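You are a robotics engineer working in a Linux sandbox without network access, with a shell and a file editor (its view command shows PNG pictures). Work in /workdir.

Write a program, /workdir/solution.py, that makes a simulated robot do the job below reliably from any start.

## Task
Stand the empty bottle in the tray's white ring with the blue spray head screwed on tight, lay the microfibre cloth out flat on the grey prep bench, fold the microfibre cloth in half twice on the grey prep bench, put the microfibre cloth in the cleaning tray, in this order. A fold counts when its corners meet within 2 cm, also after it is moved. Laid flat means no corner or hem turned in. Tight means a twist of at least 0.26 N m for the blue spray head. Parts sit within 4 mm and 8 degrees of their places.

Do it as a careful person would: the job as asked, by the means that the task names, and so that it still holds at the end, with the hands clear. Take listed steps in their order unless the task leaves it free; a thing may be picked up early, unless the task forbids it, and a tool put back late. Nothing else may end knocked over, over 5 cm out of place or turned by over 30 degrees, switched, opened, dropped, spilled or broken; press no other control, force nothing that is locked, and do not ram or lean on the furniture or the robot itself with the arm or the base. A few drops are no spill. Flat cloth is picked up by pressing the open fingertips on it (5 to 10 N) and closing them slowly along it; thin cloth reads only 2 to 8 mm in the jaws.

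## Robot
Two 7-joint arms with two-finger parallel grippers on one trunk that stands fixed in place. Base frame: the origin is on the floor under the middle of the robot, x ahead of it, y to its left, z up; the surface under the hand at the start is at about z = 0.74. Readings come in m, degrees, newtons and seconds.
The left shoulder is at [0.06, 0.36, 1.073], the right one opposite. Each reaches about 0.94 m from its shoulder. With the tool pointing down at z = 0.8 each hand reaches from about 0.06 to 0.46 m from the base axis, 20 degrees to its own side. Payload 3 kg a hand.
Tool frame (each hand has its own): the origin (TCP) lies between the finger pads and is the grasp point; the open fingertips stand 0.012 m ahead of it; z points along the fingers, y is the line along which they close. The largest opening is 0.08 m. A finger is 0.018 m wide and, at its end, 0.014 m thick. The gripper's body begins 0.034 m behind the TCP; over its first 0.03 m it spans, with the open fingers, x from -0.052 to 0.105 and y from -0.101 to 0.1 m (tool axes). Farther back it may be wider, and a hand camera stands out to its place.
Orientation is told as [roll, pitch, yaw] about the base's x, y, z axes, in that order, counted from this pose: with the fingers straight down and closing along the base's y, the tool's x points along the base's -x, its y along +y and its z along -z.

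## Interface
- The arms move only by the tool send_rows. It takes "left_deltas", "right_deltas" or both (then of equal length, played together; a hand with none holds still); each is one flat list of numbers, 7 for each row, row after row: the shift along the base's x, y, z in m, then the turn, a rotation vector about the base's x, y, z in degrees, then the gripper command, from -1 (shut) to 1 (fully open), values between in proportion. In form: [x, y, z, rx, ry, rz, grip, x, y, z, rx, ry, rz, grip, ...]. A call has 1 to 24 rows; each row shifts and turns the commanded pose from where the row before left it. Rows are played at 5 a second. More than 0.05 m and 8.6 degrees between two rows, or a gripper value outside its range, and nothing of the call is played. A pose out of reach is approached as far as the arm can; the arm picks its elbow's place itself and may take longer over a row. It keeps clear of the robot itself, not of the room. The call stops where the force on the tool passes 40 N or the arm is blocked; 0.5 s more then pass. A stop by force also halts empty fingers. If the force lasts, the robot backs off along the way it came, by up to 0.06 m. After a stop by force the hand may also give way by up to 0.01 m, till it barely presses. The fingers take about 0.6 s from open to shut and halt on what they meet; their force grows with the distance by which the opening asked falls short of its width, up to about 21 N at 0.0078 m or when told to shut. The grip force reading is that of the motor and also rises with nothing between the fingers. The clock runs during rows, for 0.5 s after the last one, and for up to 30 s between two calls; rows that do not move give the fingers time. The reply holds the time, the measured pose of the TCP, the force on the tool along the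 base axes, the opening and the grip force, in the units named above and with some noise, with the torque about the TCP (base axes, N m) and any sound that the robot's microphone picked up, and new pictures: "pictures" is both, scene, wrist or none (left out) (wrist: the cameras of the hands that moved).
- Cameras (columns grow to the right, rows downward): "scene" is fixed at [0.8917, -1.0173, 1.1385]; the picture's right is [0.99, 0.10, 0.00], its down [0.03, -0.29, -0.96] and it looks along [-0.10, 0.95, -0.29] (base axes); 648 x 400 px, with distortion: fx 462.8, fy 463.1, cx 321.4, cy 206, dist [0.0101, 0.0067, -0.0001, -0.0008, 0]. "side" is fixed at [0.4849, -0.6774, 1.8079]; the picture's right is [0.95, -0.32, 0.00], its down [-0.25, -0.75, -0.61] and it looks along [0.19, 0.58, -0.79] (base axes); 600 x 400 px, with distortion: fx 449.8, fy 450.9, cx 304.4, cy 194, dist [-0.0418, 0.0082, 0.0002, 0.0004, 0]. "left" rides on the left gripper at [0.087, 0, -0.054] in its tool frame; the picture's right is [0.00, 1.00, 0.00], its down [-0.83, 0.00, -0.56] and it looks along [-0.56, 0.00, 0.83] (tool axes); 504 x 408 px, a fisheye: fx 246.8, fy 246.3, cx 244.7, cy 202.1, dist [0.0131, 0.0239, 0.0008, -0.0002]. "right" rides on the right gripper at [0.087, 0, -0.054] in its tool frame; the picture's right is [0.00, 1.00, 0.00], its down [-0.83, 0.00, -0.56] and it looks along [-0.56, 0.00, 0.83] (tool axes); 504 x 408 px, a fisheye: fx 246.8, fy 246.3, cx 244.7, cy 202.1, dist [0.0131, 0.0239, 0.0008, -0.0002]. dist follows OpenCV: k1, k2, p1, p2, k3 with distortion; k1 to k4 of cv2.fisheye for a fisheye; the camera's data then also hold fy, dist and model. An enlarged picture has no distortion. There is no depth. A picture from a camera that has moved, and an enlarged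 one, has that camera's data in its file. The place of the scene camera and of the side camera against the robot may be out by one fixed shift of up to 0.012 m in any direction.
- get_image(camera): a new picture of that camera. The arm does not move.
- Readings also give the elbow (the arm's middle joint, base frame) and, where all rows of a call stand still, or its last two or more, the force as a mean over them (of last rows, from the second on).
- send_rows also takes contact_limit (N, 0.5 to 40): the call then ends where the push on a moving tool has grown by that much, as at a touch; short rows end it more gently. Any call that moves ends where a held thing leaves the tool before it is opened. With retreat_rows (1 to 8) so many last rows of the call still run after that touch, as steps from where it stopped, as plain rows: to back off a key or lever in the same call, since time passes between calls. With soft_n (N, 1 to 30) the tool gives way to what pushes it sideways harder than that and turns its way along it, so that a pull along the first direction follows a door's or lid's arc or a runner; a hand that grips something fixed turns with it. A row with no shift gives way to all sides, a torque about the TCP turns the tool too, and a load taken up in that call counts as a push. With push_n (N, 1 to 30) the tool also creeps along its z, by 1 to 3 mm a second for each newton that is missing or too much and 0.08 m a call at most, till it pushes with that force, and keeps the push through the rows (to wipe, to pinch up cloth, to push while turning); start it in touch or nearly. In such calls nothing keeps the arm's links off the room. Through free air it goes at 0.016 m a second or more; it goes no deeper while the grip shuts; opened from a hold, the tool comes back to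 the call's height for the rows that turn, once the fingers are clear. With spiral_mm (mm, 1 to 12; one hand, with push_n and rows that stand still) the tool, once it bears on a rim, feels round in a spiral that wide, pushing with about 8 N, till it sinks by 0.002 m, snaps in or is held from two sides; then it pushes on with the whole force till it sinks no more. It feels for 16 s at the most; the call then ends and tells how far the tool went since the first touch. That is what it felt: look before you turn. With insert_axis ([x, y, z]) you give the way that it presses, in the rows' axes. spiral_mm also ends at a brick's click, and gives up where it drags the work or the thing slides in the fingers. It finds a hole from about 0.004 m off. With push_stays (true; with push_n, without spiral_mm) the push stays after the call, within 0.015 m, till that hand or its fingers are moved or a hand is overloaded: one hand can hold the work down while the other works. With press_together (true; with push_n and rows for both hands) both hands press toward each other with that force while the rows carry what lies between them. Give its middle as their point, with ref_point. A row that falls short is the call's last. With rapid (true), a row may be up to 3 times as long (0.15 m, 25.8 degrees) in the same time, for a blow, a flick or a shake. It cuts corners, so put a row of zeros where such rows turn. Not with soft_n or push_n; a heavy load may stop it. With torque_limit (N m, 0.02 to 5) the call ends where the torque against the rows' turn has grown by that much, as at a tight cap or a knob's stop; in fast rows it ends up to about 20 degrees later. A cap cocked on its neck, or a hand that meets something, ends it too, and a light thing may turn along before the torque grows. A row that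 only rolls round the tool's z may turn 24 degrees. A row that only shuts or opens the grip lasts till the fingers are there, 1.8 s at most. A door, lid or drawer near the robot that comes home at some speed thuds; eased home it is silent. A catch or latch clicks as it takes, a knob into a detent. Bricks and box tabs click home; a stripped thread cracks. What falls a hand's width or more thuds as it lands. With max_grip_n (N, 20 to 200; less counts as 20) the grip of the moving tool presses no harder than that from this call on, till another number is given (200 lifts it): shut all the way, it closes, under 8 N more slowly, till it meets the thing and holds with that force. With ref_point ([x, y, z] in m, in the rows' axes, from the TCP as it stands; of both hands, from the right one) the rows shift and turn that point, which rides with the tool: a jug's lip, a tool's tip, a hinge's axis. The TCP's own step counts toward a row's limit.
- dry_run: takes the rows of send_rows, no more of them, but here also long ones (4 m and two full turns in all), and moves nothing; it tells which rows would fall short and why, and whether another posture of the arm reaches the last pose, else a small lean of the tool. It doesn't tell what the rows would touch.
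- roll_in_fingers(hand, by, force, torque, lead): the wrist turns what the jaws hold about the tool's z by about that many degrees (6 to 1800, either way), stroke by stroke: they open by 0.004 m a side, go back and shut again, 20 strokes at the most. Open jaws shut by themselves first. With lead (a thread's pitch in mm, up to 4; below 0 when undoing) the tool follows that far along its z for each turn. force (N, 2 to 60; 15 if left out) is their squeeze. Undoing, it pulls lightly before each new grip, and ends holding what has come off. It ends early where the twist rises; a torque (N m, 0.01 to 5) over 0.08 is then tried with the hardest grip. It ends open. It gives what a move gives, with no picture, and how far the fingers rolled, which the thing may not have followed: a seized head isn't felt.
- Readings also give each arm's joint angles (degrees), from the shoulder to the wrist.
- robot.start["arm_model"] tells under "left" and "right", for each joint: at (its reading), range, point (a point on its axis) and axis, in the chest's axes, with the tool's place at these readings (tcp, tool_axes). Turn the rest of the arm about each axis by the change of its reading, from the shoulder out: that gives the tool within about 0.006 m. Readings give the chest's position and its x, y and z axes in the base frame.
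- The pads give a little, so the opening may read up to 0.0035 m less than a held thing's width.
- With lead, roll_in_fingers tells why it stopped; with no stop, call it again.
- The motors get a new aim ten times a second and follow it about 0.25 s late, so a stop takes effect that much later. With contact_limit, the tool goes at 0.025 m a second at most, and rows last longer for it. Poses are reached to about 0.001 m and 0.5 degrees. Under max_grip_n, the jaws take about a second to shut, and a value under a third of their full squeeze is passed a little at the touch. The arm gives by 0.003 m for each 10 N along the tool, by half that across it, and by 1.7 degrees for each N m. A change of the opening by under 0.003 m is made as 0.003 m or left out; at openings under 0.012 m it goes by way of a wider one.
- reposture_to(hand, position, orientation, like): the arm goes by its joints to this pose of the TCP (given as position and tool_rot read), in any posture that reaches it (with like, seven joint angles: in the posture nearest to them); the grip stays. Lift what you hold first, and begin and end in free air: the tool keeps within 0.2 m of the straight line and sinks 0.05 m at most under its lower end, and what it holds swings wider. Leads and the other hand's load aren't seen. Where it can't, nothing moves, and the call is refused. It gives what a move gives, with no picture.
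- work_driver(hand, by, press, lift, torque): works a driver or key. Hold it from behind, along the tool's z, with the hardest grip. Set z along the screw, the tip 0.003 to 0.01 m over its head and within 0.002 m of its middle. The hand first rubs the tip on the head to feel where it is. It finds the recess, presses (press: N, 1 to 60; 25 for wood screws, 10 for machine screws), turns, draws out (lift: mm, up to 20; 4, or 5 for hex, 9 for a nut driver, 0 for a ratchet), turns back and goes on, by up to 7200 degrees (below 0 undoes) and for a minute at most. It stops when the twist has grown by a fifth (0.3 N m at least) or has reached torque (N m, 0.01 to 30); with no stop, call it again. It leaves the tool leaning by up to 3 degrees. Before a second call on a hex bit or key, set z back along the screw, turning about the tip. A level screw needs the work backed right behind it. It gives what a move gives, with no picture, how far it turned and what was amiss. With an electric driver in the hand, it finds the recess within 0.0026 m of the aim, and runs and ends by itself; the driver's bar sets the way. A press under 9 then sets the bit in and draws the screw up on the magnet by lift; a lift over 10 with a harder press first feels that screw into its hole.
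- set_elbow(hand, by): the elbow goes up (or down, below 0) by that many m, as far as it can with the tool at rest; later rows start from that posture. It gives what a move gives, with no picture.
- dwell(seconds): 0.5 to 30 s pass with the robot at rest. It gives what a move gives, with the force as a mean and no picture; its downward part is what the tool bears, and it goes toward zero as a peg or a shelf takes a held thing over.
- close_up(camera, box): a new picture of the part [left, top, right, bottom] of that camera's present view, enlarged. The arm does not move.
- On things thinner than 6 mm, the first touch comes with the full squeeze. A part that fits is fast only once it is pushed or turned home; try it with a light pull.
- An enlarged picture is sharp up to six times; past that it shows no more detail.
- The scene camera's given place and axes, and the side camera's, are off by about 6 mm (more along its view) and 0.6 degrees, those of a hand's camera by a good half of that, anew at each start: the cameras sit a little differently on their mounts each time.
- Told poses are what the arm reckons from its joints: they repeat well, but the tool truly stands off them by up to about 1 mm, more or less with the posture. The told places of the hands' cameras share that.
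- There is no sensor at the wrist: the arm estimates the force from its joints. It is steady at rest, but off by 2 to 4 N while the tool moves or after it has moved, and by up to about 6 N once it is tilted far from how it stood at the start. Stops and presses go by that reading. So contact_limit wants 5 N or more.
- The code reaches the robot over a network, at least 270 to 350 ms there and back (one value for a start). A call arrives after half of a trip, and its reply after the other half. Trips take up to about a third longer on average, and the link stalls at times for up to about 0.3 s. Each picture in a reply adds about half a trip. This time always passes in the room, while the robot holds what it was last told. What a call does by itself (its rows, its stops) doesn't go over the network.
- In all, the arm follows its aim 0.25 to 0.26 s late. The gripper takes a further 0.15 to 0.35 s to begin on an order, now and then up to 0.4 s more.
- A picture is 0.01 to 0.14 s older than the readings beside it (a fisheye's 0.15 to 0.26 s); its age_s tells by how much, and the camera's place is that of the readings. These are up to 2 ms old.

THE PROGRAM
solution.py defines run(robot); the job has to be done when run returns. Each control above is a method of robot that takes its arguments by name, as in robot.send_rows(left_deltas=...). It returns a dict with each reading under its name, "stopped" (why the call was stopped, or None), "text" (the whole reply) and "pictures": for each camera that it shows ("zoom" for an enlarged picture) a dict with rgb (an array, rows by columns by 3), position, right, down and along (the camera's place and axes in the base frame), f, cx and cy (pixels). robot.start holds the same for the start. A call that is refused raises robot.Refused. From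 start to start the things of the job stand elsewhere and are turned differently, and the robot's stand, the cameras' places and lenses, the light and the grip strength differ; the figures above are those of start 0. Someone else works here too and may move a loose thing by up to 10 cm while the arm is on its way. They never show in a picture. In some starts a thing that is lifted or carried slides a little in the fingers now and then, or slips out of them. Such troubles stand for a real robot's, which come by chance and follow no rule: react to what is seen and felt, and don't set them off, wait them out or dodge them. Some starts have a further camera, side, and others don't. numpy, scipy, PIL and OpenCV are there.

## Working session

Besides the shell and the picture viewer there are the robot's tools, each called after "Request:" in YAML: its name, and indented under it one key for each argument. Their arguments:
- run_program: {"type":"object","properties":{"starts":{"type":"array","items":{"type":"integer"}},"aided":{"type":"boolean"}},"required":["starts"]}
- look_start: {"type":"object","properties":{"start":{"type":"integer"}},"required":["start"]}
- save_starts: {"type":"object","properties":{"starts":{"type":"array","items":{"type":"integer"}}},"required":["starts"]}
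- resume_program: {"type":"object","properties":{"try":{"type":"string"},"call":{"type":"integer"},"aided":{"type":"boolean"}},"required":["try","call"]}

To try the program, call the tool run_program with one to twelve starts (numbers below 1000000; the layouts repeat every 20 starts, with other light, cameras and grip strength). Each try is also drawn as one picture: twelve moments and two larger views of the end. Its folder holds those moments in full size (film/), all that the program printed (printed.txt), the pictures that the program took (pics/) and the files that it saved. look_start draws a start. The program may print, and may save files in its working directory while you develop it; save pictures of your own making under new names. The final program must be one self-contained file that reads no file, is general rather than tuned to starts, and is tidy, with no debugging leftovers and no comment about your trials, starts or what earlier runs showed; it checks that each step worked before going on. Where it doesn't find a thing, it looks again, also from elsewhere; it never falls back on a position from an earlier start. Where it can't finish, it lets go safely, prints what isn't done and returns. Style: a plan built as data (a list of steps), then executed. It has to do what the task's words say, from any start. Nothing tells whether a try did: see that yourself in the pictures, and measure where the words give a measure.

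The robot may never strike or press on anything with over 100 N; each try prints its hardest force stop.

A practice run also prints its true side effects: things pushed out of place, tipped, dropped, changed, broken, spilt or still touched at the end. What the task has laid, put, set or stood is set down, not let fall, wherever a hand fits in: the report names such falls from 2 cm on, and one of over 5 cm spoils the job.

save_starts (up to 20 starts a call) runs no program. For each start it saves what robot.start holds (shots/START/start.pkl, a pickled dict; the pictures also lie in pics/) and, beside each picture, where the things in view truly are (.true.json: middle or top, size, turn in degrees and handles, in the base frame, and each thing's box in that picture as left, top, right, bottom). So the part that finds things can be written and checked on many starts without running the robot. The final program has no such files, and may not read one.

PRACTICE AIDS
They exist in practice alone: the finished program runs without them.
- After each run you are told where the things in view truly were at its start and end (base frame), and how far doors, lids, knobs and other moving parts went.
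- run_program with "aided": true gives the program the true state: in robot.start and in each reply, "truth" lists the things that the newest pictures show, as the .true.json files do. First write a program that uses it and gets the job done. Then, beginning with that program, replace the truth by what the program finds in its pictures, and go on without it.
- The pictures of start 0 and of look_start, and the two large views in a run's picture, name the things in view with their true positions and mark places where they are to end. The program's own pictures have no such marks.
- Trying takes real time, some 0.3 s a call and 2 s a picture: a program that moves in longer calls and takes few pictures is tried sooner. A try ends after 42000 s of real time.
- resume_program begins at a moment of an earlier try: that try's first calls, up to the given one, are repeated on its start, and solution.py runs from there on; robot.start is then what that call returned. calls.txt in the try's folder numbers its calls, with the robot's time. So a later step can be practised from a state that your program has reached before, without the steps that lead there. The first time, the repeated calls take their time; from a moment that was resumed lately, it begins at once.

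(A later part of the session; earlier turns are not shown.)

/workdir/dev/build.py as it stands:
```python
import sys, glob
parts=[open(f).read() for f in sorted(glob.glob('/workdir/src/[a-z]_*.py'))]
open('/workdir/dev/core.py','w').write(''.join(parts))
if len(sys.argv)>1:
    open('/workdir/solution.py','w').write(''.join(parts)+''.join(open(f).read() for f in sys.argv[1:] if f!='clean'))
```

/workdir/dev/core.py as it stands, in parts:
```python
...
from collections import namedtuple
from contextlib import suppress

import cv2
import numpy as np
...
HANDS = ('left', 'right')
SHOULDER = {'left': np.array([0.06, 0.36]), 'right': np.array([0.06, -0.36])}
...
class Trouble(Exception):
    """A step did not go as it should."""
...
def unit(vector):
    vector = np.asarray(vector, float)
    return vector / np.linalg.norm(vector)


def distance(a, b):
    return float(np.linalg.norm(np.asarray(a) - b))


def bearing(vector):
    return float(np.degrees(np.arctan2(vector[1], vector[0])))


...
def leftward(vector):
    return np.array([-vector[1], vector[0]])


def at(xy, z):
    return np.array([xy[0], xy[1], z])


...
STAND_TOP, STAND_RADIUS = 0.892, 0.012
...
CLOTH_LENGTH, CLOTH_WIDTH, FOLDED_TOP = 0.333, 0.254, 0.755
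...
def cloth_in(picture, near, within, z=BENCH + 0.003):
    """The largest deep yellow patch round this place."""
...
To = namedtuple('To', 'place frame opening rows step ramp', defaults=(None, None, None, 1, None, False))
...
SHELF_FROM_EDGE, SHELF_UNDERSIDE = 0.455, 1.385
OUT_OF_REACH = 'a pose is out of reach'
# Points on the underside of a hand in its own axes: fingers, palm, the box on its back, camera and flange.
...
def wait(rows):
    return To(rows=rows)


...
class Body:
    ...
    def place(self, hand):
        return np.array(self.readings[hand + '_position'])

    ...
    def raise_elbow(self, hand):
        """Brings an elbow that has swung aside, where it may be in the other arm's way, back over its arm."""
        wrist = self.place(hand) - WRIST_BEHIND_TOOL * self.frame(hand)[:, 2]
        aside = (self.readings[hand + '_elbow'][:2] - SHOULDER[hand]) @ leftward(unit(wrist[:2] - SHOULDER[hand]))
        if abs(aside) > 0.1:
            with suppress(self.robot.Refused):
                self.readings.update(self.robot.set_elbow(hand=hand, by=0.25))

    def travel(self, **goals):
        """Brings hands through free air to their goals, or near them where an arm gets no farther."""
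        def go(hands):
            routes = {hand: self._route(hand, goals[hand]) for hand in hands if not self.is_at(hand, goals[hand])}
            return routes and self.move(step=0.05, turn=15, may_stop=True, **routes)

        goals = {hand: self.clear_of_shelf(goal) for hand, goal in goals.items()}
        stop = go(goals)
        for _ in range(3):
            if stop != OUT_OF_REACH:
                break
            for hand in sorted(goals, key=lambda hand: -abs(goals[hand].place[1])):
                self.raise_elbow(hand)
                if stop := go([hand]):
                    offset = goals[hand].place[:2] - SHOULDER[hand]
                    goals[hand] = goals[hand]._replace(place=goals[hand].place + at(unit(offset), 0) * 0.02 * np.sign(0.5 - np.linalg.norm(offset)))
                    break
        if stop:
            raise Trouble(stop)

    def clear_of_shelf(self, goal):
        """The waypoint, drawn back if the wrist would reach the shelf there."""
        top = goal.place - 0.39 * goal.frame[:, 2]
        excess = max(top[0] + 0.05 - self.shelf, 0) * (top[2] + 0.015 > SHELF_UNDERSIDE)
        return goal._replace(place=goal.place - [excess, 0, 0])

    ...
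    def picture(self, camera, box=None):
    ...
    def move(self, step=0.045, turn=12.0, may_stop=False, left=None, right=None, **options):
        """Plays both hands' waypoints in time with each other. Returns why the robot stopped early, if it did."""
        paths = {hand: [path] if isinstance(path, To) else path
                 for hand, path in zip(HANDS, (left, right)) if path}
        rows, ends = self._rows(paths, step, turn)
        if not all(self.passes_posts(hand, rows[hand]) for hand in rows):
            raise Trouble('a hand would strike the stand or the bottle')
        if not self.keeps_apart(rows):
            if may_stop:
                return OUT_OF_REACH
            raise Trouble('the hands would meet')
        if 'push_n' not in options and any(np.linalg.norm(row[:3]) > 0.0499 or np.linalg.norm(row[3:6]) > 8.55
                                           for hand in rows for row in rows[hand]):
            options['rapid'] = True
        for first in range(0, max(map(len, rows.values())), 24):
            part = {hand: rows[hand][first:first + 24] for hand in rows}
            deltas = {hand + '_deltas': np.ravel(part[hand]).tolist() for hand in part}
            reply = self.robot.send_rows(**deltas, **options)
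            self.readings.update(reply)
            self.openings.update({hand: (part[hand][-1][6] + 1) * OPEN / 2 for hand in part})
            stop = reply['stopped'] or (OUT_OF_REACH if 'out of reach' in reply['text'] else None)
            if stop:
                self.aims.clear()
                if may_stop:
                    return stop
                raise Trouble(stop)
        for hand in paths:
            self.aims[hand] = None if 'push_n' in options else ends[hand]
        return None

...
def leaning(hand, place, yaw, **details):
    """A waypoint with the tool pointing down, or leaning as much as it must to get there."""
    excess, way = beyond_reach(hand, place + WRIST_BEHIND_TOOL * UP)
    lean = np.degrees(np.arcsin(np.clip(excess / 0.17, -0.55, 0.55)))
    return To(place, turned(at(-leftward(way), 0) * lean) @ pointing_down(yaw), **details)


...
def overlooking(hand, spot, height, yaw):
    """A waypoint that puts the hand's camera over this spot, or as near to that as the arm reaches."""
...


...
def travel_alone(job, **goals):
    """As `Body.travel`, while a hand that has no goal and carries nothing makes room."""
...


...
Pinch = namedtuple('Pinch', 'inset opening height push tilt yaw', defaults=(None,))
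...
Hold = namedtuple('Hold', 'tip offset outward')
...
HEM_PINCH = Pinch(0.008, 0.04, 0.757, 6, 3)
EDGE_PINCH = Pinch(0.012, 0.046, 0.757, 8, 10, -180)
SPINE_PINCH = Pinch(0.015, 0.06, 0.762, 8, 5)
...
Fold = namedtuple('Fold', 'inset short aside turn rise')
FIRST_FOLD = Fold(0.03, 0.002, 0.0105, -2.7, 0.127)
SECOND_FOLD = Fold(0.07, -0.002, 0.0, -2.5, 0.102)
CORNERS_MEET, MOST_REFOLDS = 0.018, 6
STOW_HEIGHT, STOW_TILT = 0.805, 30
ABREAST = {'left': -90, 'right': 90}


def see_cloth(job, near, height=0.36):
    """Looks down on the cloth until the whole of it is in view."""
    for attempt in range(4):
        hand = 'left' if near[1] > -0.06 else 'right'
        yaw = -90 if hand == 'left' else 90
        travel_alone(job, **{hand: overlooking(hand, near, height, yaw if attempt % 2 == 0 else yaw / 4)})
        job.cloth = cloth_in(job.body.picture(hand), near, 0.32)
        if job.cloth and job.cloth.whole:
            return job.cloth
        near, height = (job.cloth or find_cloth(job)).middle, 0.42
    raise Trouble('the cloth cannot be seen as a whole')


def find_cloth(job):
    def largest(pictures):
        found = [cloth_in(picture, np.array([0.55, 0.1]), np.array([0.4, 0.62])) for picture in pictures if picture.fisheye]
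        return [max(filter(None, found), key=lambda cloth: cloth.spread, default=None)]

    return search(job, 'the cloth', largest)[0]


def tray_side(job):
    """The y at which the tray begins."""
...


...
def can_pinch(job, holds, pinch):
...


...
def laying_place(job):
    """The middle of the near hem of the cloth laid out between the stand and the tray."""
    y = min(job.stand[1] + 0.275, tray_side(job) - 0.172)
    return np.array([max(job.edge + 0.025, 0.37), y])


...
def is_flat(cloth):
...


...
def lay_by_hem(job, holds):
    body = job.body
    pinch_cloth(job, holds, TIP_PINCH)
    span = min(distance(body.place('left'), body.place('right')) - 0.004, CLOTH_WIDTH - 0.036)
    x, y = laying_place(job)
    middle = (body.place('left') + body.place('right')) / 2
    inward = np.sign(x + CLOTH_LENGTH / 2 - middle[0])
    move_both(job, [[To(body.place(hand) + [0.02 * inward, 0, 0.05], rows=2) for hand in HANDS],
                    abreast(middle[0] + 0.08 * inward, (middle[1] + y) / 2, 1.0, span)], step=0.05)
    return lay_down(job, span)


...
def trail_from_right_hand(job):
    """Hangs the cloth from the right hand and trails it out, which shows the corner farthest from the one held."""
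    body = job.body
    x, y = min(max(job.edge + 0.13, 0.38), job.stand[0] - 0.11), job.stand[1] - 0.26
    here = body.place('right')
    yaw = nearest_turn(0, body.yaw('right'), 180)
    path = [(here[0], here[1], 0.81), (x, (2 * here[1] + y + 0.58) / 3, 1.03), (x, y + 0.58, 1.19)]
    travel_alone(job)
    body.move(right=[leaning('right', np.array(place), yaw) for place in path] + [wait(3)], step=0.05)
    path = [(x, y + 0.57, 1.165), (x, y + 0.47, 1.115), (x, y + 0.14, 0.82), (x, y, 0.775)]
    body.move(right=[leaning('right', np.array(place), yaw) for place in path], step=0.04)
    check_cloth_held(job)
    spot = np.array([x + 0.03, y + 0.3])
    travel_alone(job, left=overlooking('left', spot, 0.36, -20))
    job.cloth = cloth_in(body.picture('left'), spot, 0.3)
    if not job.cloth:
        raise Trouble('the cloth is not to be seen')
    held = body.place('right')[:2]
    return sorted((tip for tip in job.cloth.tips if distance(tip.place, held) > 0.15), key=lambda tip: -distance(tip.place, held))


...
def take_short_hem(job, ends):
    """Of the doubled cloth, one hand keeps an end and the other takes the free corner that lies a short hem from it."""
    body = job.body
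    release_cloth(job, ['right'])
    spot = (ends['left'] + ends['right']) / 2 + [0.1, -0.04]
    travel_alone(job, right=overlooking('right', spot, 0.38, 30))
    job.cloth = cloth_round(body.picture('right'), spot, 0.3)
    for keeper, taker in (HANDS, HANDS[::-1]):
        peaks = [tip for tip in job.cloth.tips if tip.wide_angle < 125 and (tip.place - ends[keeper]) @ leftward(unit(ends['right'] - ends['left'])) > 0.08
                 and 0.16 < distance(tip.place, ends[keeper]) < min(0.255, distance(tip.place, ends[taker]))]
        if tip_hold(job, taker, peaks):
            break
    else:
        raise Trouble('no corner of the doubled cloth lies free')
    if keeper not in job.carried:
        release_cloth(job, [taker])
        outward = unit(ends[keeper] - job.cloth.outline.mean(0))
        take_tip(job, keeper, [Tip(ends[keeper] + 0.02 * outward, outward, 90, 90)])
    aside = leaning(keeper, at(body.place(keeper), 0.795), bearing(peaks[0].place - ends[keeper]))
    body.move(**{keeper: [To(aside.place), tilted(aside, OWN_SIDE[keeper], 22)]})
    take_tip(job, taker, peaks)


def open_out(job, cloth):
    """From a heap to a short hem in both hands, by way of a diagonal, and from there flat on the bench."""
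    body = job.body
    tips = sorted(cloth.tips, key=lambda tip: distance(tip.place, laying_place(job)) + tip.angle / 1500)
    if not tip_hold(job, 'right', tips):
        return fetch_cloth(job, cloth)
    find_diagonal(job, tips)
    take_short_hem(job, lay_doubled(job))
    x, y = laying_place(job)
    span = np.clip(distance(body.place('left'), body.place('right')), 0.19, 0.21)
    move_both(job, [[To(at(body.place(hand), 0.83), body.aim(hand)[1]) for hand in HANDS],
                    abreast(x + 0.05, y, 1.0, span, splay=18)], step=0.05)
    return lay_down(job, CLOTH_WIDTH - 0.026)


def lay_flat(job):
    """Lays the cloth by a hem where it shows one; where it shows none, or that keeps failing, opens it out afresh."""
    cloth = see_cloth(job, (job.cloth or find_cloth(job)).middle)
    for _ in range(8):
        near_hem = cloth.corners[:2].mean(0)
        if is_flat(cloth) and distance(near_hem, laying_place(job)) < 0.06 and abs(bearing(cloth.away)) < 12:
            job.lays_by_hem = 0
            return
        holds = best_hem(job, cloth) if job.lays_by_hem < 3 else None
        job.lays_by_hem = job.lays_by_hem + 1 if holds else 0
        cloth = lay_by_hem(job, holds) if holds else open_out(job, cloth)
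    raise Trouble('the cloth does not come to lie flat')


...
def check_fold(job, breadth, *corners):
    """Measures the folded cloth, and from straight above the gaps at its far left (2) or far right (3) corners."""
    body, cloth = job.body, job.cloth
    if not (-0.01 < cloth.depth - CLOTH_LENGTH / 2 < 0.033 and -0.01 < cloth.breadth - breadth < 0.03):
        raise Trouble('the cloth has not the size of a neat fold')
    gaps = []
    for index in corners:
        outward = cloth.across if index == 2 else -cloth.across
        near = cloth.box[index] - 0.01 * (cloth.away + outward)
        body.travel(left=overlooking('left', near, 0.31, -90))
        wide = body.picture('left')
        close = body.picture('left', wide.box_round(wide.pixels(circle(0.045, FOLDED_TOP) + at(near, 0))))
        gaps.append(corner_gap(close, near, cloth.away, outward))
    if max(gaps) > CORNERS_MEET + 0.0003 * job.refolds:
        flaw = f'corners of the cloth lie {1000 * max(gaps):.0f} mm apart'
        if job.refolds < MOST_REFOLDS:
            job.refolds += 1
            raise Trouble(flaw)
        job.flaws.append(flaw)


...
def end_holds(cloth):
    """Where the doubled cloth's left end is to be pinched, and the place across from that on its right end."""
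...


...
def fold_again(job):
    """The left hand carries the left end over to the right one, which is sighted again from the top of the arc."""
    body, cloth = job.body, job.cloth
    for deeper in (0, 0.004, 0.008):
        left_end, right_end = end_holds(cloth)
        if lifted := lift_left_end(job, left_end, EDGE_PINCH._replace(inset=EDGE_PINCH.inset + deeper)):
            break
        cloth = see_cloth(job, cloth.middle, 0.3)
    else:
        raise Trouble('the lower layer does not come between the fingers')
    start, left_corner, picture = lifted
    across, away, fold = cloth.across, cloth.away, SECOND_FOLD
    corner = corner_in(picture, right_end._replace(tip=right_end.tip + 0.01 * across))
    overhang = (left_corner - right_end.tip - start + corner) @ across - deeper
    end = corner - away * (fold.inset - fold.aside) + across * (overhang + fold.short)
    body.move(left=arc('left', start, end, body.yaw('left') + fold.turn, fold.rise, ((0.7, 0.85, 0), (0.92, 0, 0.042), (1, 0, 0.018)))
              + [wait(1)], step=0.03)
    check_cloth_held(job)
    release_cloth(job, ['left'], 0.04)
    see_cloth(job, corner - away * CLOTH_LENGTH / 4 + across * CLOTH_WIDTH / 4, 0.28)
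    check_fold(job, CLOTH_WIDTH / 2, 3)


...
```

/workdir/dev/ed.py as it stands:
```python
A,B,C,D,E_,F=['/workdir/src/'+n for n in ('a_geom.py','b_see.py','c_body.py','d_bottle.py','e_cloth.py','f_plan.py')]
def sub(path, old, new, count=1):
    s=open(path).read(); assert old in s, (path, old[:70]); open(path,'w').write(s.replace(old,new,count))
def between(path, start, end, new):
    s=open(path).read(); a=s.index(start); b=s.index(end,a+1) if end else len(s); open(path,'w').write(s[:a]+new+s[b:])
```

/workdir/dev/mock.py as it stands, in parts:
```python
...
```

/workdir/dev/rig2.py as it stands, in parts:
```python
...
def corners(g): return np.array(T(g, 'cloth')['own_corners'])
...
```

```bash
cd /workdir; cat > /tmp/e1.py <<'E'
import sys; sys.path.insert(0,'/workdir/dev')
from ed import *
sub(C,"OUT_OF_REACH = 'a pose is out of reach'","OUT_OF_REACH, HANDS_MEET = 'a pose is out of reach', 'the hands would meet'")
sub(C,"""            if may_stop:
                return OUT_OF_REACH
            raise Trouble('the hands would meet')
""","""            if may_stop:
                return HANDS_MEET
            raise Trouble(HANDS_MEET)
""")
between(C,"        stop = go(goals)\n","    def clear_of_shelf",'''        stops = {go(goals)}
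        for _ in range(3):
            if not stops & {OUT_OF_REACH, HANDS_MEET}:
                break
            stops = set()
            for hand in sorted(goals, key=lambda hand: -abs(goals[hand].place[1])):
                self.raise_elbow(hand)
                stops.add(stop := go([hand]))
                if stop == OUT_OF_REACH:
                    offset = goals[hand].place[:2] - SHOULDER[hand]
                    easier = at(unit(offset), 0) * 0.02 * np.sign(0.5 - np.linalg.norm(offset))
                    goals[hand] = goals[hand]._replace(place=goals[hand].place + easier)
        if stops != {None}:
            raise Trouble(max(filter(None, stops)))

''')
sub(C,"return routes and self.move(step=0.05, turn=15, may_stop=True, **routes)","return self.move(step=0.05, turn=15, may_stop=True, **routes) if routes else None")
sub(E_,"EDGE_PINCH = Pinch(0.012, 0.046, 0.757, 8, 10, -180)","EDGE_PINCH = Pinch(0.010, 0.03, 0.757, 12, 5, -180)")
sub(E_,"FIRST_FOLD = Fold(0.03, 0.002, 0.0105, -2.7, 0.127)","FIRST_FOLD = Fold(0.026, 0.002, 0.0105, 0.0, 0.127)")
sub(E_,"SECOND_FOLD = Fold(0.07, -0.002, 0.0, -2.5, 0.102)","SECOND_FOLD = Fold(0.07, -0.005, 0.0, -2.5, 0.102)")
sub(E_,"EDGE_PINCH._replace(inset=EDGE_PINCH.inset + deeper)):","pinch):")
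sub(E_,"        left_end, right_end = end_holds(cloth)\n","        left_end, right_end = end_holds(cloth)\n        pinch = EDGE_PINCH._replace(inset=EDGE_PINCH.inset + deeper, opening=EDGE_PINCH.opening + 2.5 * deeper)\n")
sub(E_,"for deeper in (0, 0.004, 0.008):","for deeper in (0, 0.003, 0.006):")
between(E_,"def see_cloth","def find_cloth",'''def look_down(job, spot, height, yaw_share=1.0):
    """Brings a hand's camera over this spot, the other hand's if the nearer one does not get there. Returns the hand."""
    for hand in HANDS if spot[1] > -0.06 else HANDS[::-1]:
        with suppress(Trouble):
            travel_alone(job, **{hand: overlooking(hand, spot, height, ABREAST[hand] * yaw_share)})
            return hand
    raise Trouble('no hand gets over the cloth')


def see_cloth(job, near, height=0.36):
    """Looks down on the cloth until the whole of it is in view."""
    for yaw_share in (1, 0.25, 1, 0.25):
        job.cloth = cloth_in(job.body.picture(look_down(job, near, height, yaw_share)), near, 0.32)
        if job.cloth and job.cloth.whole:
            return job.cloth
        near, height = (job.cloth or find_cloth(job)).middle, 0.42
    raise Trouble('the cloth cannot be seen as a whole')


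''')
sub(E_,"""        body.travel(left=overlooking('left', near, 0.31, -90))
        wide = body.picture('left')
        close = body.picture('left', wide""","""        hand = look_down(job, near, 0.31)
        wide = body.picture(hand)
        close = body.picture(hand, wide""")
sub(E_,"tray_side(job) - 0.172)","tray_side(job) - 0.16)")
sub(E_,"span = min(distance(body.place('left'), body.place('right')) - 0.004, CLOTH_WIDTH - 0.036)","span = np.clip(distance(body.place('left'), body.place('right')) - 0.004, LEAST_SPAN, CLOTH_WIDTH - 0.036)")
sub(E_,"np.clip(distance(body.place('left'), body.place('right')), 0.19, 0.21)","np.clip(distance(body.place('left'), body.place('right')), LEAST_SPAN, LEAST_SPAN + 0.01)")
sub(E_,"ABREAST = {'left': -90, 'right': 90}","# Side by side the hands turn their cameras outward and need this much room between them.\nABREAST, LEAST_SPAN = {'left': -90, 'right': 90}, 0.2")
sub(E_,"""    path = [(here[0], here[1], 0.81), (x, (2 * here[1] + y + 0.58) / 3, 1.03), (x, y + 0.58, 1.19)]
    travel_alone(job)
    body.move(right=[leaning('right', np.array(place), yaw) for place in path] + [wait(3)], step=0.05)
""","""    path = [(x, (2 * here[1] + y + 0.58) / 3, 1.03), (x, y + 0.58, 1.19)]
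    travel_alone(job)
    lift = To(at(here, STAND_TOP if distance(here[:2], job.stand) < 0.2 else 0.81))
    body.move(right=[lift, *(leaning('right', np.array(place), yaw) for place in path), wait(3)], step=0.05)
""")
sub(E_,"""        peaks = [tip for tip in job.cloth.tips if tip.wide_angle < 125 and (tip.place - ends[keeper]) @ leftward(unit(ends['right'] - ends['left'])) > 0.08
                 and 0.16 < distance(tip.place, ends[keeper]) < min(0.255, distance(tip.place, ends[taker]))]
""","""        peaks = [tip for tip in job.cloth.tips if tip.wide_angle < widest and (tip.place - ends[keeper]) @ away > 0.08
                 and 0.16 < distance(tip.place, ends[keeper]) < min(0.255, distance(tip.place, ends[taker]))]
""")
sub(E_,"    for keeper, taker in (HANDS, HANDS[::-1]):\n","    away = leftward(unit(ends['right'] - ends['left']))\n    for widest, (keeper, taker) in product((125, 140), (HANDS, HANDS[::-1])):\n")
sub(A,"from contextlib import suppress\n","from contextlib import suppress\nfrom itertools import product\n")
sub(E_,'''def lay_flat(job):''','''def has_room_to_fold(job, cloth):
    """Whether the right hand passes the stand in the first fold, and the left one fits beside the tray in the second."""
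    left_end = Hold(cloth.corners[2], -cloth.away * SECOND_FOLD.inset, cloth.across)
    return (distance(cloth.corners[:2].mean(0), laying_place(job)) < 0.06 and abs(bearing(cloth.away)) < 12
            and (cloth.corners[3] - job.stand) @ cloth.across > 0.122 and can_pinch(job, {'left': left_end}, EDGE_PINCH))


def lay_flat(job):''')
sub(E_,"""        near_hem = cloth.corners[:2].mean(0)
        if is_flat(cloth) and distance(near_hem, laying_place(job)) < 0.06 and abs(bearing(cloth.away)) < 12:
""","""        if is_flat(cloth) and has_room_to_fold(job, cloth):
""")
E
python /tmp/e1.py; cat > dev/v.py <<'E'

_CAP, _CYCLES = 800, 3
MOST_REFOLDS = 0
def _variant(n):
    global FIRST_FOLD, SECOND_FOLD
    v = ((_S + n) % 2,)
    SECOND_FOLD = SECOND_FOLD._replace(short=[-0.003, -0.007][v[0]])
    return v
E
python dev/build.py dev/hook.py dev/v.py dev/x3.py; python dev/mock.py; for i in 0 1 2 3; do python dev/fake.py $i 2>&1 | tail -4 | cut -c1-200; done
```

```text
undefined set()
unused set()
fold_again t482 xy 217 3d 217
stow_cloth t518 xy 224 3d 224
Done.
t 520.9
fold_again t468 xy 217 3d 217
stow_cloth t502 xy 224 3d 224
Done.
t 505.5000000000001
fold_again t473 xy 217 3d 217
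stow_cloth t509 xy 224 3d 224
Done.
t 512.1000000000001
fold_again t474 xy 217 3d 217
stow_cloth t509 xy 224 3d 224
Done.
t 511.9000000000001
```

Request:
run_program:
  starts: [180,181,182,183,184,185,186,187,188,189,190,191]
  aided: true

```text
start 180: the program ran to its end; ended at 806 s after 350 calls; force stops 1, the hardest at 53 N; side effects: none; picture: runs/046_start180/film.png
truly, at the start (base frame, m): empty spray bottle middle [0.653, -0.015, 0.822], turned -89.0 degrees; blue spray head middle [0.617, -0.112, 0.844], turned -78.0 degrees; microfibre cloth middle [0.479, -0.193, 0.761], its own corners [[0.436, -0.087, 0.747], [0.457, -0.23, 0.742], [0.437, -0.179, 0.804], [0.558, -0.093, 0.742]], 30% lying open; grey prep bench top [0.715, 0.15, 0.74], turned -90.0 degrees; kit tray top [0.493, 0.46, 0.744], turned -90.0 degrees; new spray trigger middle [0.613, -0.093, 0.902], turned to -0.0 degrees (shut 0.0, open 22.0); steel stand middle [0.618, -0.118, 0.816], turned -78.0 degrees; cleaning tray middle [0.525, 0.46, 0.753], turned -90.0 degrees
truly, at the end (base frame, m): empty spray bottle middle [0.632, 0.499, 0.826], turned -102.0 degrees; blue spray head middle [0.638, 0.499, 0.86], turned -180.0 degrees; microfibre cloth middle [0.443, 0.06, 0.759], its own corners [[0.519, 0.01, 0.742], [0.522, 0.02, 0.742], [0.508, 0.101, 0.742], [0.522, 0.12, 0.748]], 23% lying open; grey prep bench top [0.715, 0.15, 0.74], turned -90.0 degrees; kit tray top [0.493, 0.46, 0.744], turned -90.0 degrees; new spray trigger middle [0.657, 0.499, 0.918], turned to -0.0 degrees (shut 0.0, open 22.0); steel stand middle [0.618, -0.118, 0.816], turned -78.0 degrees; cleaning tray middle [0.525, 0.46, 0.753], turned -90.0 degrees
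truly, parts that move: new spray trigger turns from 0 (shut) to 22 (open) degrees: -0 at the start, -0 to -0 on the way, -0 at the end
flat t291 open 1.0
fold1 [18 18] 22.0
fold_again t350 xy 17 3d 18
stow_cloth t391 xy 18 3d 19
Could not lay the cloth out flat: the hands would meet
flat t665 open 0.99
fold1 [15 25] 27.0
fold_again t731 xy 26 3d 26
stow_cloth t773 xy 23 3d 24
time cap

start 181: the program ran to its end; ended at 802 s after 333 calls; force stops 2, the hardest at 48 N; side effects: kit cloth is still touched; picture: runs/046_start181/film.png
truly, at the start (base frame, m): empty spray bottle middle [0.632, -0.006, 0.822], turned -94.0 degrees; blue spray head middle [0.667, -0.089, 0.844], turned -60.0 degrees; microfibre cloth middle [0.479, -0.193, 0.761], its own corners [[0.436, -0.087, 0.747], [0.457, -0.23, 0.742], [0.437, -0.179, 0.804], [0.558, -0.093, 0.742]], 30% lying open; grey prep bench top [0.715, 0.15, 0.74], turned -90.0 degrees; kit tray top [0.493, 0.46, 0.744], turned -90.0 degrees; new spray trigger middle [0.657, -0.073, 0.902], turned to -0.0 degrees (shut 0.0, open 22.0); steel stand middle [0.67, -0.095, 0.816], turned -60.0 degrees; cleaning tray middle [0.525, 0.46, 0.753], turned -90.0 degrees
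truly, at the end (base frame, m): empty spray bottle middle [0.632, 0.5, 0.826], turned 54.0 degrees; blue spray head middle [0.626, 0.5, 0.86], turned 0.0 degrees; microfibre cloth middle [0.631, 0.105, 0.75], its own corners [[0.717, 0.059, 0.772], [0.705, 0.064, 0.773], [0.719, 0.06, 0.742], [0.712, 0.046, 0.749]], 27% lying open; grey prep bench top [0.715, 0.15, 0.74], turned -90.0 degrees; kit tray top [0.493, 0.46, 0.744], turned -90.0 degrees; steel stand middle [0.67, -0.095, 0.816], turned -60.0 degrees; cleaning tray middle [0.525, 0.46, 0.753], turned -90.0 degrees
truly, parts that move: new spray trigger turns from 0 (shut) to 22 (open) degrees: -0 at the start, -0 to -0 on the way, -0 at the end
Could not lay the cloth out flat: the cloth is not where it was
flat t431 open 1.0
fold1 [28 30] 30.0
fold_again t514 xy 29 3d 29
stow_cloth t555 xy 27 3d 27
flat t750 open 0.99
fold1 [15 16] 20.0
time cap

start 182: the program ran to its end; ended at 802 s after 337 calls; force stops 0; side effects: kit cloth is still touched; picture: runs/046_start182/film.png
truly, at the start (base frame, m): empty spray bottle middle [0.721, 0.084, 0.822], turned -57.0 degrees; blue spray head middle [0.739, -0.025, 0.844], turned -77.0 degrees; microfibre cloth middle [0.529, -0.143, 0.761], its own corners [[0.486, -0.037, 0.747], [0.507, -0.18, 0.742], [0.487, -0.129, 0.804], [0.608, -0.043, 0.742]], 30% lying open; grey prep bench top [0.765, 0.2, 0.74], turned -90.0 degrees; kit tray top [0.543, 0.51, 0.744], turned -90.0 degrees; new spray trigger middle [0.734, -0.007, 0.902], turned to -0.0 degrees (shut 0.0, open 22.0); steel stand middle [0.74, -0.031, 0.816], turned -77.0 degrees
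truly, at the end (base frame, m): empty spray bottle middle [0.682, 0.548, 0.826], turned 8.0 degrees; blue spray head middle [0.688, 0.548, 0.86], turned -180.0 degrees; microfibre cloth middle [0.505, -0.125, 0.745], its own corners [[0.513, -0.102, 0.742], [0.494, -0.292, 0.757], [0.316, -0.158, 0.723], [0.546, 0.083, 0.743]], 83% lying open; grey prep bench top [0.765, 0.2, 0.74], turned -90.0 degrees; kit tray top [0.543, 0.509, 0.744], turned -90.0 degrees; steel stand middle [0.74, -0.031, 0.816], turned -77.0 degrees
truly, parts that move: new spray trigger turns from 0 (shut) to 22 (open) degrees: -0 at the start, -0 to -0 on the way, -0 at the end
Could not lay the cloth out flat: the cloth is not where it was
Could not lay the cloth out flat: the cloth is not where it was
Could not lay the cloth out flat: the cloth is not where it was
Could not lay the cloth out flat: stopped in row 3 (left hand): the held thing left the tool; the commanded pose is now the measured one
Could not lay the cloth out flat: no corner of the doubled cloth lies free
Could not lay the cloth out flat: no corner of the doubled cloth lies free
time cap

start 183: the program ran to its end; ended at 803 s after 369 calls; force stops 0; side effects: none; picture: runs/046_start183/film.png
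truly, at the start (base frame, m): empty spray bottle middle [0.663, 0.08, 0.822], turned -126.0 degrees; blue spray head middle [0.656, -0.028, 0.844], turned -110.0 degrees; microfibre cloth middle [0.479, -0.143, 0.761], its own corners [[0.436, -0.037, 0.747], [0.457, -0.18, 0.742], [0.437, -0.129, 0.804], [0.558, -0.043, 0.742]], 30% lying open; grey prep bench top [0.715, 0.2, 0.74], turned -90.0 degrees; kit tray top [0.493, 0.51, 0.744], turned -90.0 degrees; new spray trigger middle [0.662, -0.01, 0.902], turned to -0.0 degrees (shut 0.0, open 22.0); steel stand middle [0.654, -0.033, 0.816], turned -110.0 degrees; cleaning tray middle [0.525, 0.51, 0.753], turned -90.0 degrees
truly, at the end (base frame, m): empty spray bottle middle [0.632, 0.551, 0.826], turned -178.0 degrees; blue spray head middle [0.638, 0.551, 0.86], turned 180.0 degrees; microfibre cloth middle [0.5, 0.548, 0.754], its own corners [[0.581, 0.488, 0.752], [0.568, 0.486, 0.756], [0.583, 0.497, 0.748], [0.571, 0.477, 0.746]], 26% lying open; grey prep bench top [0.715, 0.2, 0.74], turned -90.0 degrees; kit tray top [0.493, 0.51, 0.744], turned -90.0 degrees; new spray trigger middle [0.657, 0.551, 0.918], turned to -0.0 degrees (shut 0.0, open 22.0); cleaning tray middle [0.525, 0.51, 0.753], turned -90.0 degrees
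truly, parts that move: new spray trigger turns from 0 (shut) to 22 (open) degrees: -0 at the start, -0 to -0 on the way, -0 at the end
Could not screw the spray head tight: the right hand has no proper hold of the spray head
Could not lay the cloth out flat: the cloth is not where it was
flat t497 open 1.0
fold1 [22 25] 25.0
fold_again t564 xy 24 3d 24
stow_cloth t606 xy 23 3d 23
time cap

start 184: the program ran to its end; ended at 313 s after 193 calls; force stops 1, the hardest at 55 N; side effects: none; picture: runs/046_start184/film.png
truly, at the start (base frame, m): empty spray bottle middle [0.633, 0.015, 0.822], turned -91.0 degrees; blue spray head middle [0.632, -0.105, 0.844], turned -104.0 degrees; microfibre cloth middle [0.429, -0.193, 0.761], its own corners [[0.386, -0.087, 0.747], [0.407, -0.23, 0.742], [0.387, -0.179, 0.804], [0.508, -0.093, 0.742]], 30% lying open; grey prep bench top [0.665, 0.15, 0.74], turned -90.0 degrees; kit tray top [0.443, 0.46, 0.744], turned -90.0 degrees; new spray trigger middle [0.637, -0.086, 0.902], turned to -0.0 degrees (shut 0.0, open 22.0); steel stand middle [0.631, -0.11, 0.816], turned -104.0 degrees; cleaning tray middle [0.475, 0.46, 0.753], turned -90.0 degrees
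truly, at the end (base frame, m): empty spray bottle middle [0.635, 0.016, 0.822], turned -90.0 degrees; blue spray head middle [0.64, 0.016, 0.868], turned 171.0 degrees; microfibre cloth middle [0.429, -0.193, 0.761], its own corners [[0.386, -0.087, 0.747], [0.407, -0.23, 0.742], [0.387, -0.179, 0.804], [0.508, -0.093, 0.742]], 30% lying open; grey prep bench top [0.665, 0.15, 0.74], turned -90.0 degrees; kit tray top [0.443, 0.46, 0.744], turned -90.0 degrees; new spray trigger middle [0.659, 0.001, 0.925], turned to -0.0 degrees (shut 0.0, open 22.0); steel stand middle [0.631, -0.11, 0.816], turned -104.0 degrees; cleaning tray middle [0.475, 0.46, 0.753], turned -90.0 degrees
truly, parts that move: new spray trigger turns from 0 (shut) to 22 (open) degrees: -0 at the start, -0 to -0 on the way, -0 at the end
Could not set the spray head on the bottle: stopped in row 7 (right hand): the held thing left the tool; the commanded pose is now the measured one
Could not screw the spray head tight: stopped in row 2 (right hand): the force on the tool passed its limit at 55 N (the readings are from after the stop); the commanded pose is now the measured one
Could not find the bottle and the spray head: the pictures of the spray head disagree
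Could not find the bottle and the spray head: the pictures of the spray head disagree
Could not find the bottle and the spray head: the pictures of the spray head disagree
Could not find the bottle and the spray head: the pictures of the spray head disagree
Not done: find the bottle and the spray head; hold the bottle; set the spray head on the bottle; screw the spray head tight; stand the bottle in the ring; lay the cloth out flat; fold the cloth in half; fold the cloth in half again; put the cloth in the tray; lay the cloth out flat; fold the cloth in half; fold the cloth in half again; put the cloth in the tray; lay the cloth out flat; fold the cloth in half; fold the cloth in half again; put the cloth in the tray; take the hands clear

start 185: the program ran to its end; ended at 804 s after 323 calls; force stops 0; side effects: none; picture: runs/046_start185/film.png
truly, at the start (base frame, m): empty spray bottle middle [0.541, 0.063, 0.822], turned -113.0 degrees; blue spray head middle [0.586, -0.081, 0.844], turned -94.0 degrees; microfibre cloth middle [0.379, -0.143, 0.761], its own corners [[0.336, -0.037, 0.747], [0.357, -0.18, 0.742], [0.337, -0.129, 0.804], [0.458, -0.043, 0.742]], 30% lying open; grey prep bench top [0.615, 0.2, 0.74], turned -90.0 degrees; kit tray top [0.393, 0.51, 0.744], turned -90.0 degrees; new spray trigger middle [0.587, -0.062, 0.902], turned to -0.0 degrees (shut 0.0, open 22.0); steel stand middle [0.585, -0.087, 0.816], turned -94.0 degrees
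truly, at the end (base frame, m): empty spray bottle middle [0.532, 0.55, 0.826], turned -19.0 degrees; blue spray head middle [0.538, 0.55, 0.86], turned 180.0 degrees; microfibre cloth middle [0.381, -0.226, 0.745], its own corners [[0.414, -0.382, 0.747], [0.383, -0.362, 0.762], [0.485, -0.138, 0.745], [0.52, -0.15, 0.748]], 55% lying open; grey prep bench top [0.615, 0.2, 0.74], turned -90.0 degrees; kit tray top [0.393, 0.51, 0.744], turned -90.0 degrees; new spray trigger middle [0.557, 0.55, 0.918], turned to -0.0 degrees (shut 0.0, open 22.0); steel stand middle [0.585, -0.087, 0.816], turned -94.0 degrees; cleaning tray middle [0.425, 0.51, 0.753], turned -90.0 degrees
truly, parts that move: new spray trigger turns from 0 (shut) to 22 (open) degrees: -0 at the start, -0 to -0 on the way, -0 at the end
Could not lay the cloth out flat: the hands would meet
flat t577 open 1.0
fold1 [10 21] 21.0
fold_again t638 xy 17 3d 19
stow_cloth t684 xy 17 3d 19
time cap

start 186: the program ran to its end; ended at 802 s after 343 calls; force stops 1, the hardest at 50 N; side effects: kit cloth is still touched; picture: runs/046_start186/film.png
truly, at the start (base frame, m): empty spray bottle middle [0.538, -0.002, 0.822], turned -89.0 degrees; blue spray head middle [0.59, -0.098, 0.844], turned -120.0 degrees; microfibre cloth middle [0.379, -0.193, 0.761], its own corners [[0.336, -0.087, 0.747], [0.357, -0.23, 0.742], [0.337, -0.179, 0.804], [0.458, -0.093, 0.742]], 30% lying open; grey prep bench top [0.615, 0.15, 0.74], turned -90.0 degrees; kit tray top [0.393, 0.46, 0.744], turned -90.0 degrees; new spray trigger middle [0.6, -0.082, 0.902], turned to -0.0 degrees (shut 0.0, open 22.0); steel stand middle [0.587, -0.103, 0.816], turned -120.0 degrees
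truly, at the end (base frame, m): empty spray bottle middle [0.534, 0.5, 0.826], turned -58.0 degrees; blue spray head middle [0.54, 0.5, 0.86], turned -180.0 degrees; microfibre cloth middle [0.402, 0.492, 0.755], its own corners [[0.485, 0.436, 0.755], [0.467, 0.441, 0.759], [0.482, 0.433, 0.746], [0.471, 0.417, 0.754]], 24% lying open; grey prep bench top [0.615, 0.15, 0.74], turned -90.0 degrees; kit tray top [0.393, 0.46, 0.744], turned -90.0 degrees; cleaning tray middle [0.425, 0.46, 0.753], turned -90.0 degrees; new spray trigger middle [0.559, 0.5, 0.918], turned to -0.0 degrees (shut 0.0, open 22.0); steel stand middle [0.587, -0.103, 0.816], turned -120.0 degrees
truly, parts that move: new spray trigger turns from 0 (shut) to 22 (open) degrees: -0 at the start, -0 to -0 on the way, -0 at the end
Could not lay the cloth out flat: the cloth is not where it was
flat t404 open 0.99
fold1 [17 19] 22.0
fold_again t468 xy 18 3d 19
stow_cloth t511 xy 14 3d 14
flat t695 open 0.99
fold1 [30 23] 30.0
fold_again t762 xy 26 3d 29
time cap

start 187: the program ran to its end; ended at 801 s after 337 calls; force stops 0; side effects: kit cloth is still touched; picture: runs/046_start187/film.png
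truly, at the start (base frame, m): empty spray bottle middle [0.643, 0.117, 0.822], turned -70.0 degrees; blue spray head middle [0.67, 0.006, 0.844], turned -58.0 degrees; microfibre cloth middle [0.479, -0.093, 0.761], its own corners [[0.436, 0.013, 0.747], [0.457, -0.13, 0.742], [0.437, -0.079, 0.804], [0.558, 0.007, 0.742]], 30% lying open; grey prep bench top [0.715, 0.25, 0.74], turned -90.0 degrees; kit tray top [0.493, 0.56, 0.744], turned -90.0 degrees; new spray trigger middle [0.66, 0.022, 0.902], turned to -0.0 degrees (shut 0.0, open 22.0); steel stand middle [0.673, 0.001, 0.816], turned -58.0 degrees; cleaning tray middle [0.525, 0.56, 0.753], turned -90.0 degrees
truly, at the end (base frame, m): empty spray bottle middle [0.632, 0.6, 0.826], turned -51.0 degrees; blue spray head middle [0.638, 0.6, 0.86], turned -180.0 degrees; microfibre cloth middle [0.422, -0.083, 0.75], its own corners [[0.511, 0.031, 0.742], [0.443, -0.261, 0.765], [0.483, -0.046, 0.759], [0.438, 0.088, 0.745]], 45% lying open; grey prep bench top [0.715, 0.25, 0.74], turned -90.0 degrees; kit tray top [0.493, 0.56, 0.744], turned -90.0 degrees; new spray trigger middle [0.657, 0.6, 0.918], turned to -0.0 degrees (shut 0.0, open 22.0); steel stand middle [0.673, 0.001, 0.816], turned -58.0 degrees; cleaning tray middle [0.525, 0.56, 0.753], turned -90.0 degrees; rim block box middle [0.735, -0.09, 0.5], turned -90.0 degrees
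truly, parts that move: new spray trigger turns from 0 (shut) to 22 (open) degrees: -0 at the start, -0 to -0 on the way, -0 at the end
flat t305 open 1.0
fold1 [10 17] 20.0
fold_again t369 xy 17 3d 20
stow_cloth t414 xy 16 3d 19
Could not lay the cloth out flat: no corner of the doubled cloth lies free
Could not lay the cloth out flat: the cloth is not where it was
Could not lay the cloth out flat: no corner of the doubled cloth lies free
Could not lay the cloth out flat: the cloth lies where a hand cannot take it
time cap

start 188: the program ran to its end; ended at 802 s after 349 calls; force stops 1, the hardest at 46 N; side effects: kit cloth is still touched; picture: runs/046_start188/film.png
truly, at the start (base frame, m): empty spray bottle middle [0.532, -0.016, 0.822], turned -99.0 degrees; blue spray head middle [0.542, -0.103, 0.844], turned -84.0 degrees; microfibre cloth middle [0.379, -0.193, 0.761], its own corners [[0.336, -0.087, 0.747], [0.357, -0.23, 0.742], [0.337, -0.179, 0.804], [0.458, -0.093, 0.742]], 30% lying open; grey prep bench top [0.615, 0.15, 0.74], turned -90.0 degrees; kit tray top [0.393, 0.46, 0.744], turned -90.0 degrees; new spray trigger middle [0.54, -0.084, 0.902], turned to -0.0 degrees (shut 0.0, open 22.0); steel stand middle [0.543, -0.109, 0.816], turned -84.0 degrees
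truly, at the end (base frame, m): empty spray bottle middle [0.532, 0.5, 0.826], turned 25.0 degrees; blue spray head middle [0.538, 0.5, 0.86], turned 180.0 degrees; microfibre cloth middle [0.383, 0.201, 0.988], its own corners [[0.418, 0.136, 0.855], [0.367, 0.299, 0.984], [0.38, 0.21, 1.175], [0.384, 0.114, 0.885]], 15% lying open; grey prep bench top [0.615, 0.15, 0.74], turned -90.0 degrees; kit tray top [0.393, 0.46, 0.744], turned -90.0 degrees; new spray trigger middle [0.558, 0.5, 0.918], turned to -0.0 degrees (shut 0.0, open 22.0); cleaning tray middle [0.425, 0.46, 0.753], turned -90.0 degrees
truly, parts that move: new spray trigger turns from 0 (shut) to 22 (open) degrees: -0 at the start, -0 to -0 on the way, -0 at the end
Could not screw the spray head tight: the right hand has no proper hold of the spray head
flat t386 open 0.99
Could not fold the cloth in half: stopped in row 1 (right hand): the held thing left the tool; the commanded pose is now the measured one
flat t421 open 0.99
fold1 [26 23] 26.0
fold_again t490 xy 24 3d 24
stow_cloth t543 xy 25 3d 25
Could not lay the cloth out flat: the cloth is not where it was
time cap

start 189: the program ran to its end; ended at 802 s after 344 calls; force stops 0; side effects: kit cloth is still touched; picture: runs/046_start189/film.png
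truly, at the start (base frame, m): empty spray bottle middle [0.56, -0.019, 0.822], turned -94.0 degrees; blue spray head middle [0.52, -0.12, 0.844], turned -72.0 degrees; microfibre cloth middle [0.379, -0.243, 0.761], its own corners [[0.336, -0.137, 0.747], [0.357, -0.28, 0.742], [0.337, -0.229, 0.804], [0.458, -0.143, 0.742]], 30% lying open; grey prep bench top [0.615, 0.1, 0.74], turned -90.0 degrees; kit tray top [0.393, 0.41, 0.744], turned -90.0 degrees; new spray trigger middle [0.514, -0.102, 0.902], turned to -0.0 degrees (shut 0.0, open 22.0); steel stand middle [0.522, -0.126, 0.816], turned -72.0 degrees; cleaning tray middle [0.425, 0.41, 0.753], turned -90.0 degrees
truly, at the end (base frame, m): empty spray bottle middle [0.532, 0.451, 0.826], turned 7.0 degrees; blue spray head middle [0.538, 0.451, 0.86], turned 180.0 degrees; microfibre cloth middle [0.609, 0.105, 0.768], its own corners [[0.681, 0.16, 0.847], [0.683, 0.143, 0.852], [0.688, 0.002, 0.752], [0.695, 0.01, 0.742]], 35% lying open; grey prep bench top [0.615, 0.1, 0.74], turned -90.0 degrees; kit tray top [0.393, 0.41, 0.744], turned -90.0 degrees; steel stand middle [0.522, -0.126, 0.816], turned -72.0 degrees; new spray trigger middle [0.557, 0.451, 0.918], turned to -0.0 degrees (shut 0.0, open 22.0); cleaning tray middle [0.425, 0.41, 0.753], turned -90.0 degrees
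truly, parts that move: new spray trigger turns from 0 (shut) to 22 (open) degrees: -0 at the start, -0 to -0 on the way, -0 at the end
flat t277 open 0.99
fold1 [16 16] 21.0
fold_again t343 xy 16 3d 24
stow_cloth t385 xy 14 3d 19
Could not lay the cloth out flat: stopped in row 3 (right hand): the held thing left the tool; the commanded pose is now the measured one
flat t748 open 1.0
fold1 [ 9 11] 15.0
time cap

start 190: the program ran to its end; ended at 804 s after 343 calls; force stops 0; side effects: kit cloth is still touched; picture: runs/046_start190/film.png
truly, at the start (base frame, m): empty spray bottle middle [0.639, -0.02, 0.822], turned -97.0 degrees; blue spray head middle [0.578, -0.148, 0.844], turned -74.0 degrees; microfibre cloth middle [0.429, -0.243, 0.761], its own corners [[0.386, -0.137, 0.747], [0.407, -0.28, 0.742], [0.387, -0.229, 0.804], [0.508, -0.143, 0.742]], 30% lying open; grey prep bench top [0.665, 0.1, 0.74], turned -90.0 degrees; kit tray top [0.443, 0.41, 0.744], turned -90.0 degrees; new spray trigger middle [0.573, -0.129, 0.902], turned to -0.0 degrees (shut 0.0, open 22.0); steel stand middle [0.58, -0.154, 0.816], turned -74.0 degrees
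truly, at the end (base frame, m): empty spray bottle middle [0.583, 0.449, 0.826], turned 13.0 degrees; blue spray head middle [0.577, 0.449, 0.86], turned 0.0 degrees; microfibre cloth middle [0.601, 0.042, 0.923], its own corners [[0.563, -0.139, 0.983], [0.552, 0.097, 0.805], [0.64, 0.214, 1.004], [0.607, -0.001, 0.791]], 29% lying open; grey prep bench top [0.665, 0.1, 0.74], turned -90.0 degrees; kit tray top [0.443, 0.41, 0.744], turned -90.0 degrees; steel stand middle [0.58, -0.154, 0.816], turned -74.0 degrees; new spray trigger middle [0.558, 0.449, 0.918], turned to -0.0 degrees (shut 0.0, open 22.0); cleaning tray middle [0.475, 0.41, 0.753], turned -90.0 degrees
truly, parts that move: new spray trigger turns from 0 (shut) to 22 (open) degrees: -0 at the start, -0 to -0 on the way, -0 at the end
flat t319 open 1.0
fold1 [16 18] 22.0
fold_again t382 xy 18 3d 24
stow_cloth t427 xy 18 3d 21
flat t592 open 1.0
fold1 [15  8] 20.0
fold_again t657 xy 16 3d 21
stow_cloth t700 xy 13 3d 18
time cap

start 191: the program ran to its end; ended at 802 s after 332 calls; force stops 0; side effects: kit cloth is still touched; picture: runs/046_start191/film.png
truly, at the start (base frame, m): empty spray bottle middle [0.552, -0.03, 0.822], turned -101.0 degrees; blue spray head middle [0.577, -0.16, 0.844], turned -87.0 degrees; microfibre cloth middle [0.379, -0.243, 0.761], its own corners [[0.336, -0.137, 0.747], [0.357, -0.28, 0.742], [0.337, -0.229, 0.804], [0.458, -0.143, 0.742]], 30% lying open; grey prep bench top [0.615, 0.1, 0.74], turned -90.0 degrees; kit tray top [0.393, 0.41, 0.744], turned -90.0 degrees; new spray trigger middle [0.576, -0.141, 0.902], turned to -0.0 degrees (shut 0.0, open 22.0); steel stand middle [0.577, -0.166, 0.816], turned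 -87.0 degrees; cleaning tray middle [0.425, 0.41, 0.753], turned -90.0 degrees
truly, at the end (base frame, m): empty spray bottle middle [0.532, 0.45, 0.826], turned -103.0 degrees; blue spray head middle [0.538, 0.45, 0.86], turned -180.0 degrees; microfibre cloth middle [0.503, -0.018, 0.753], its own corners [[0.371, -0.086, 0.742], [0.488, -0.112, 0.764], [0.603, 0.011, 0.744], [0.524, 0.112, 0.743]], 40% lying open; grey prep bench top [0.615, 0.1, 0.74], turned -90.0 degrees; kit tray top [0.393, 0.41, 0.744], turned -90.0 degrees; new spray trigger middle [0.557, 0.45, 0.918], turned to -0.0 degrees (shut 0.0, open 22.0); steel stand middle [0.577, -0.166, 0.816], turned -87.0 degrees; cleaning tray middle [0.425, 0.41, 0.753], turned -90.0 degrees
truly, parts that move: new spray trigger turns from 0 (shut) to 22 (open) degrees: -0 at the start, -0 to -0 on the way, -0 at the end
flat t317 open 0.99
fold1 [18 18] 19.0
fold_again t414 xy 20 3d 22
stow_cloth t457 xy 18 3d 18
Could not lay the cloth out flat: the cloth does not hang open
Could not lay the cloth out flat: the hands would meet
time cap
```

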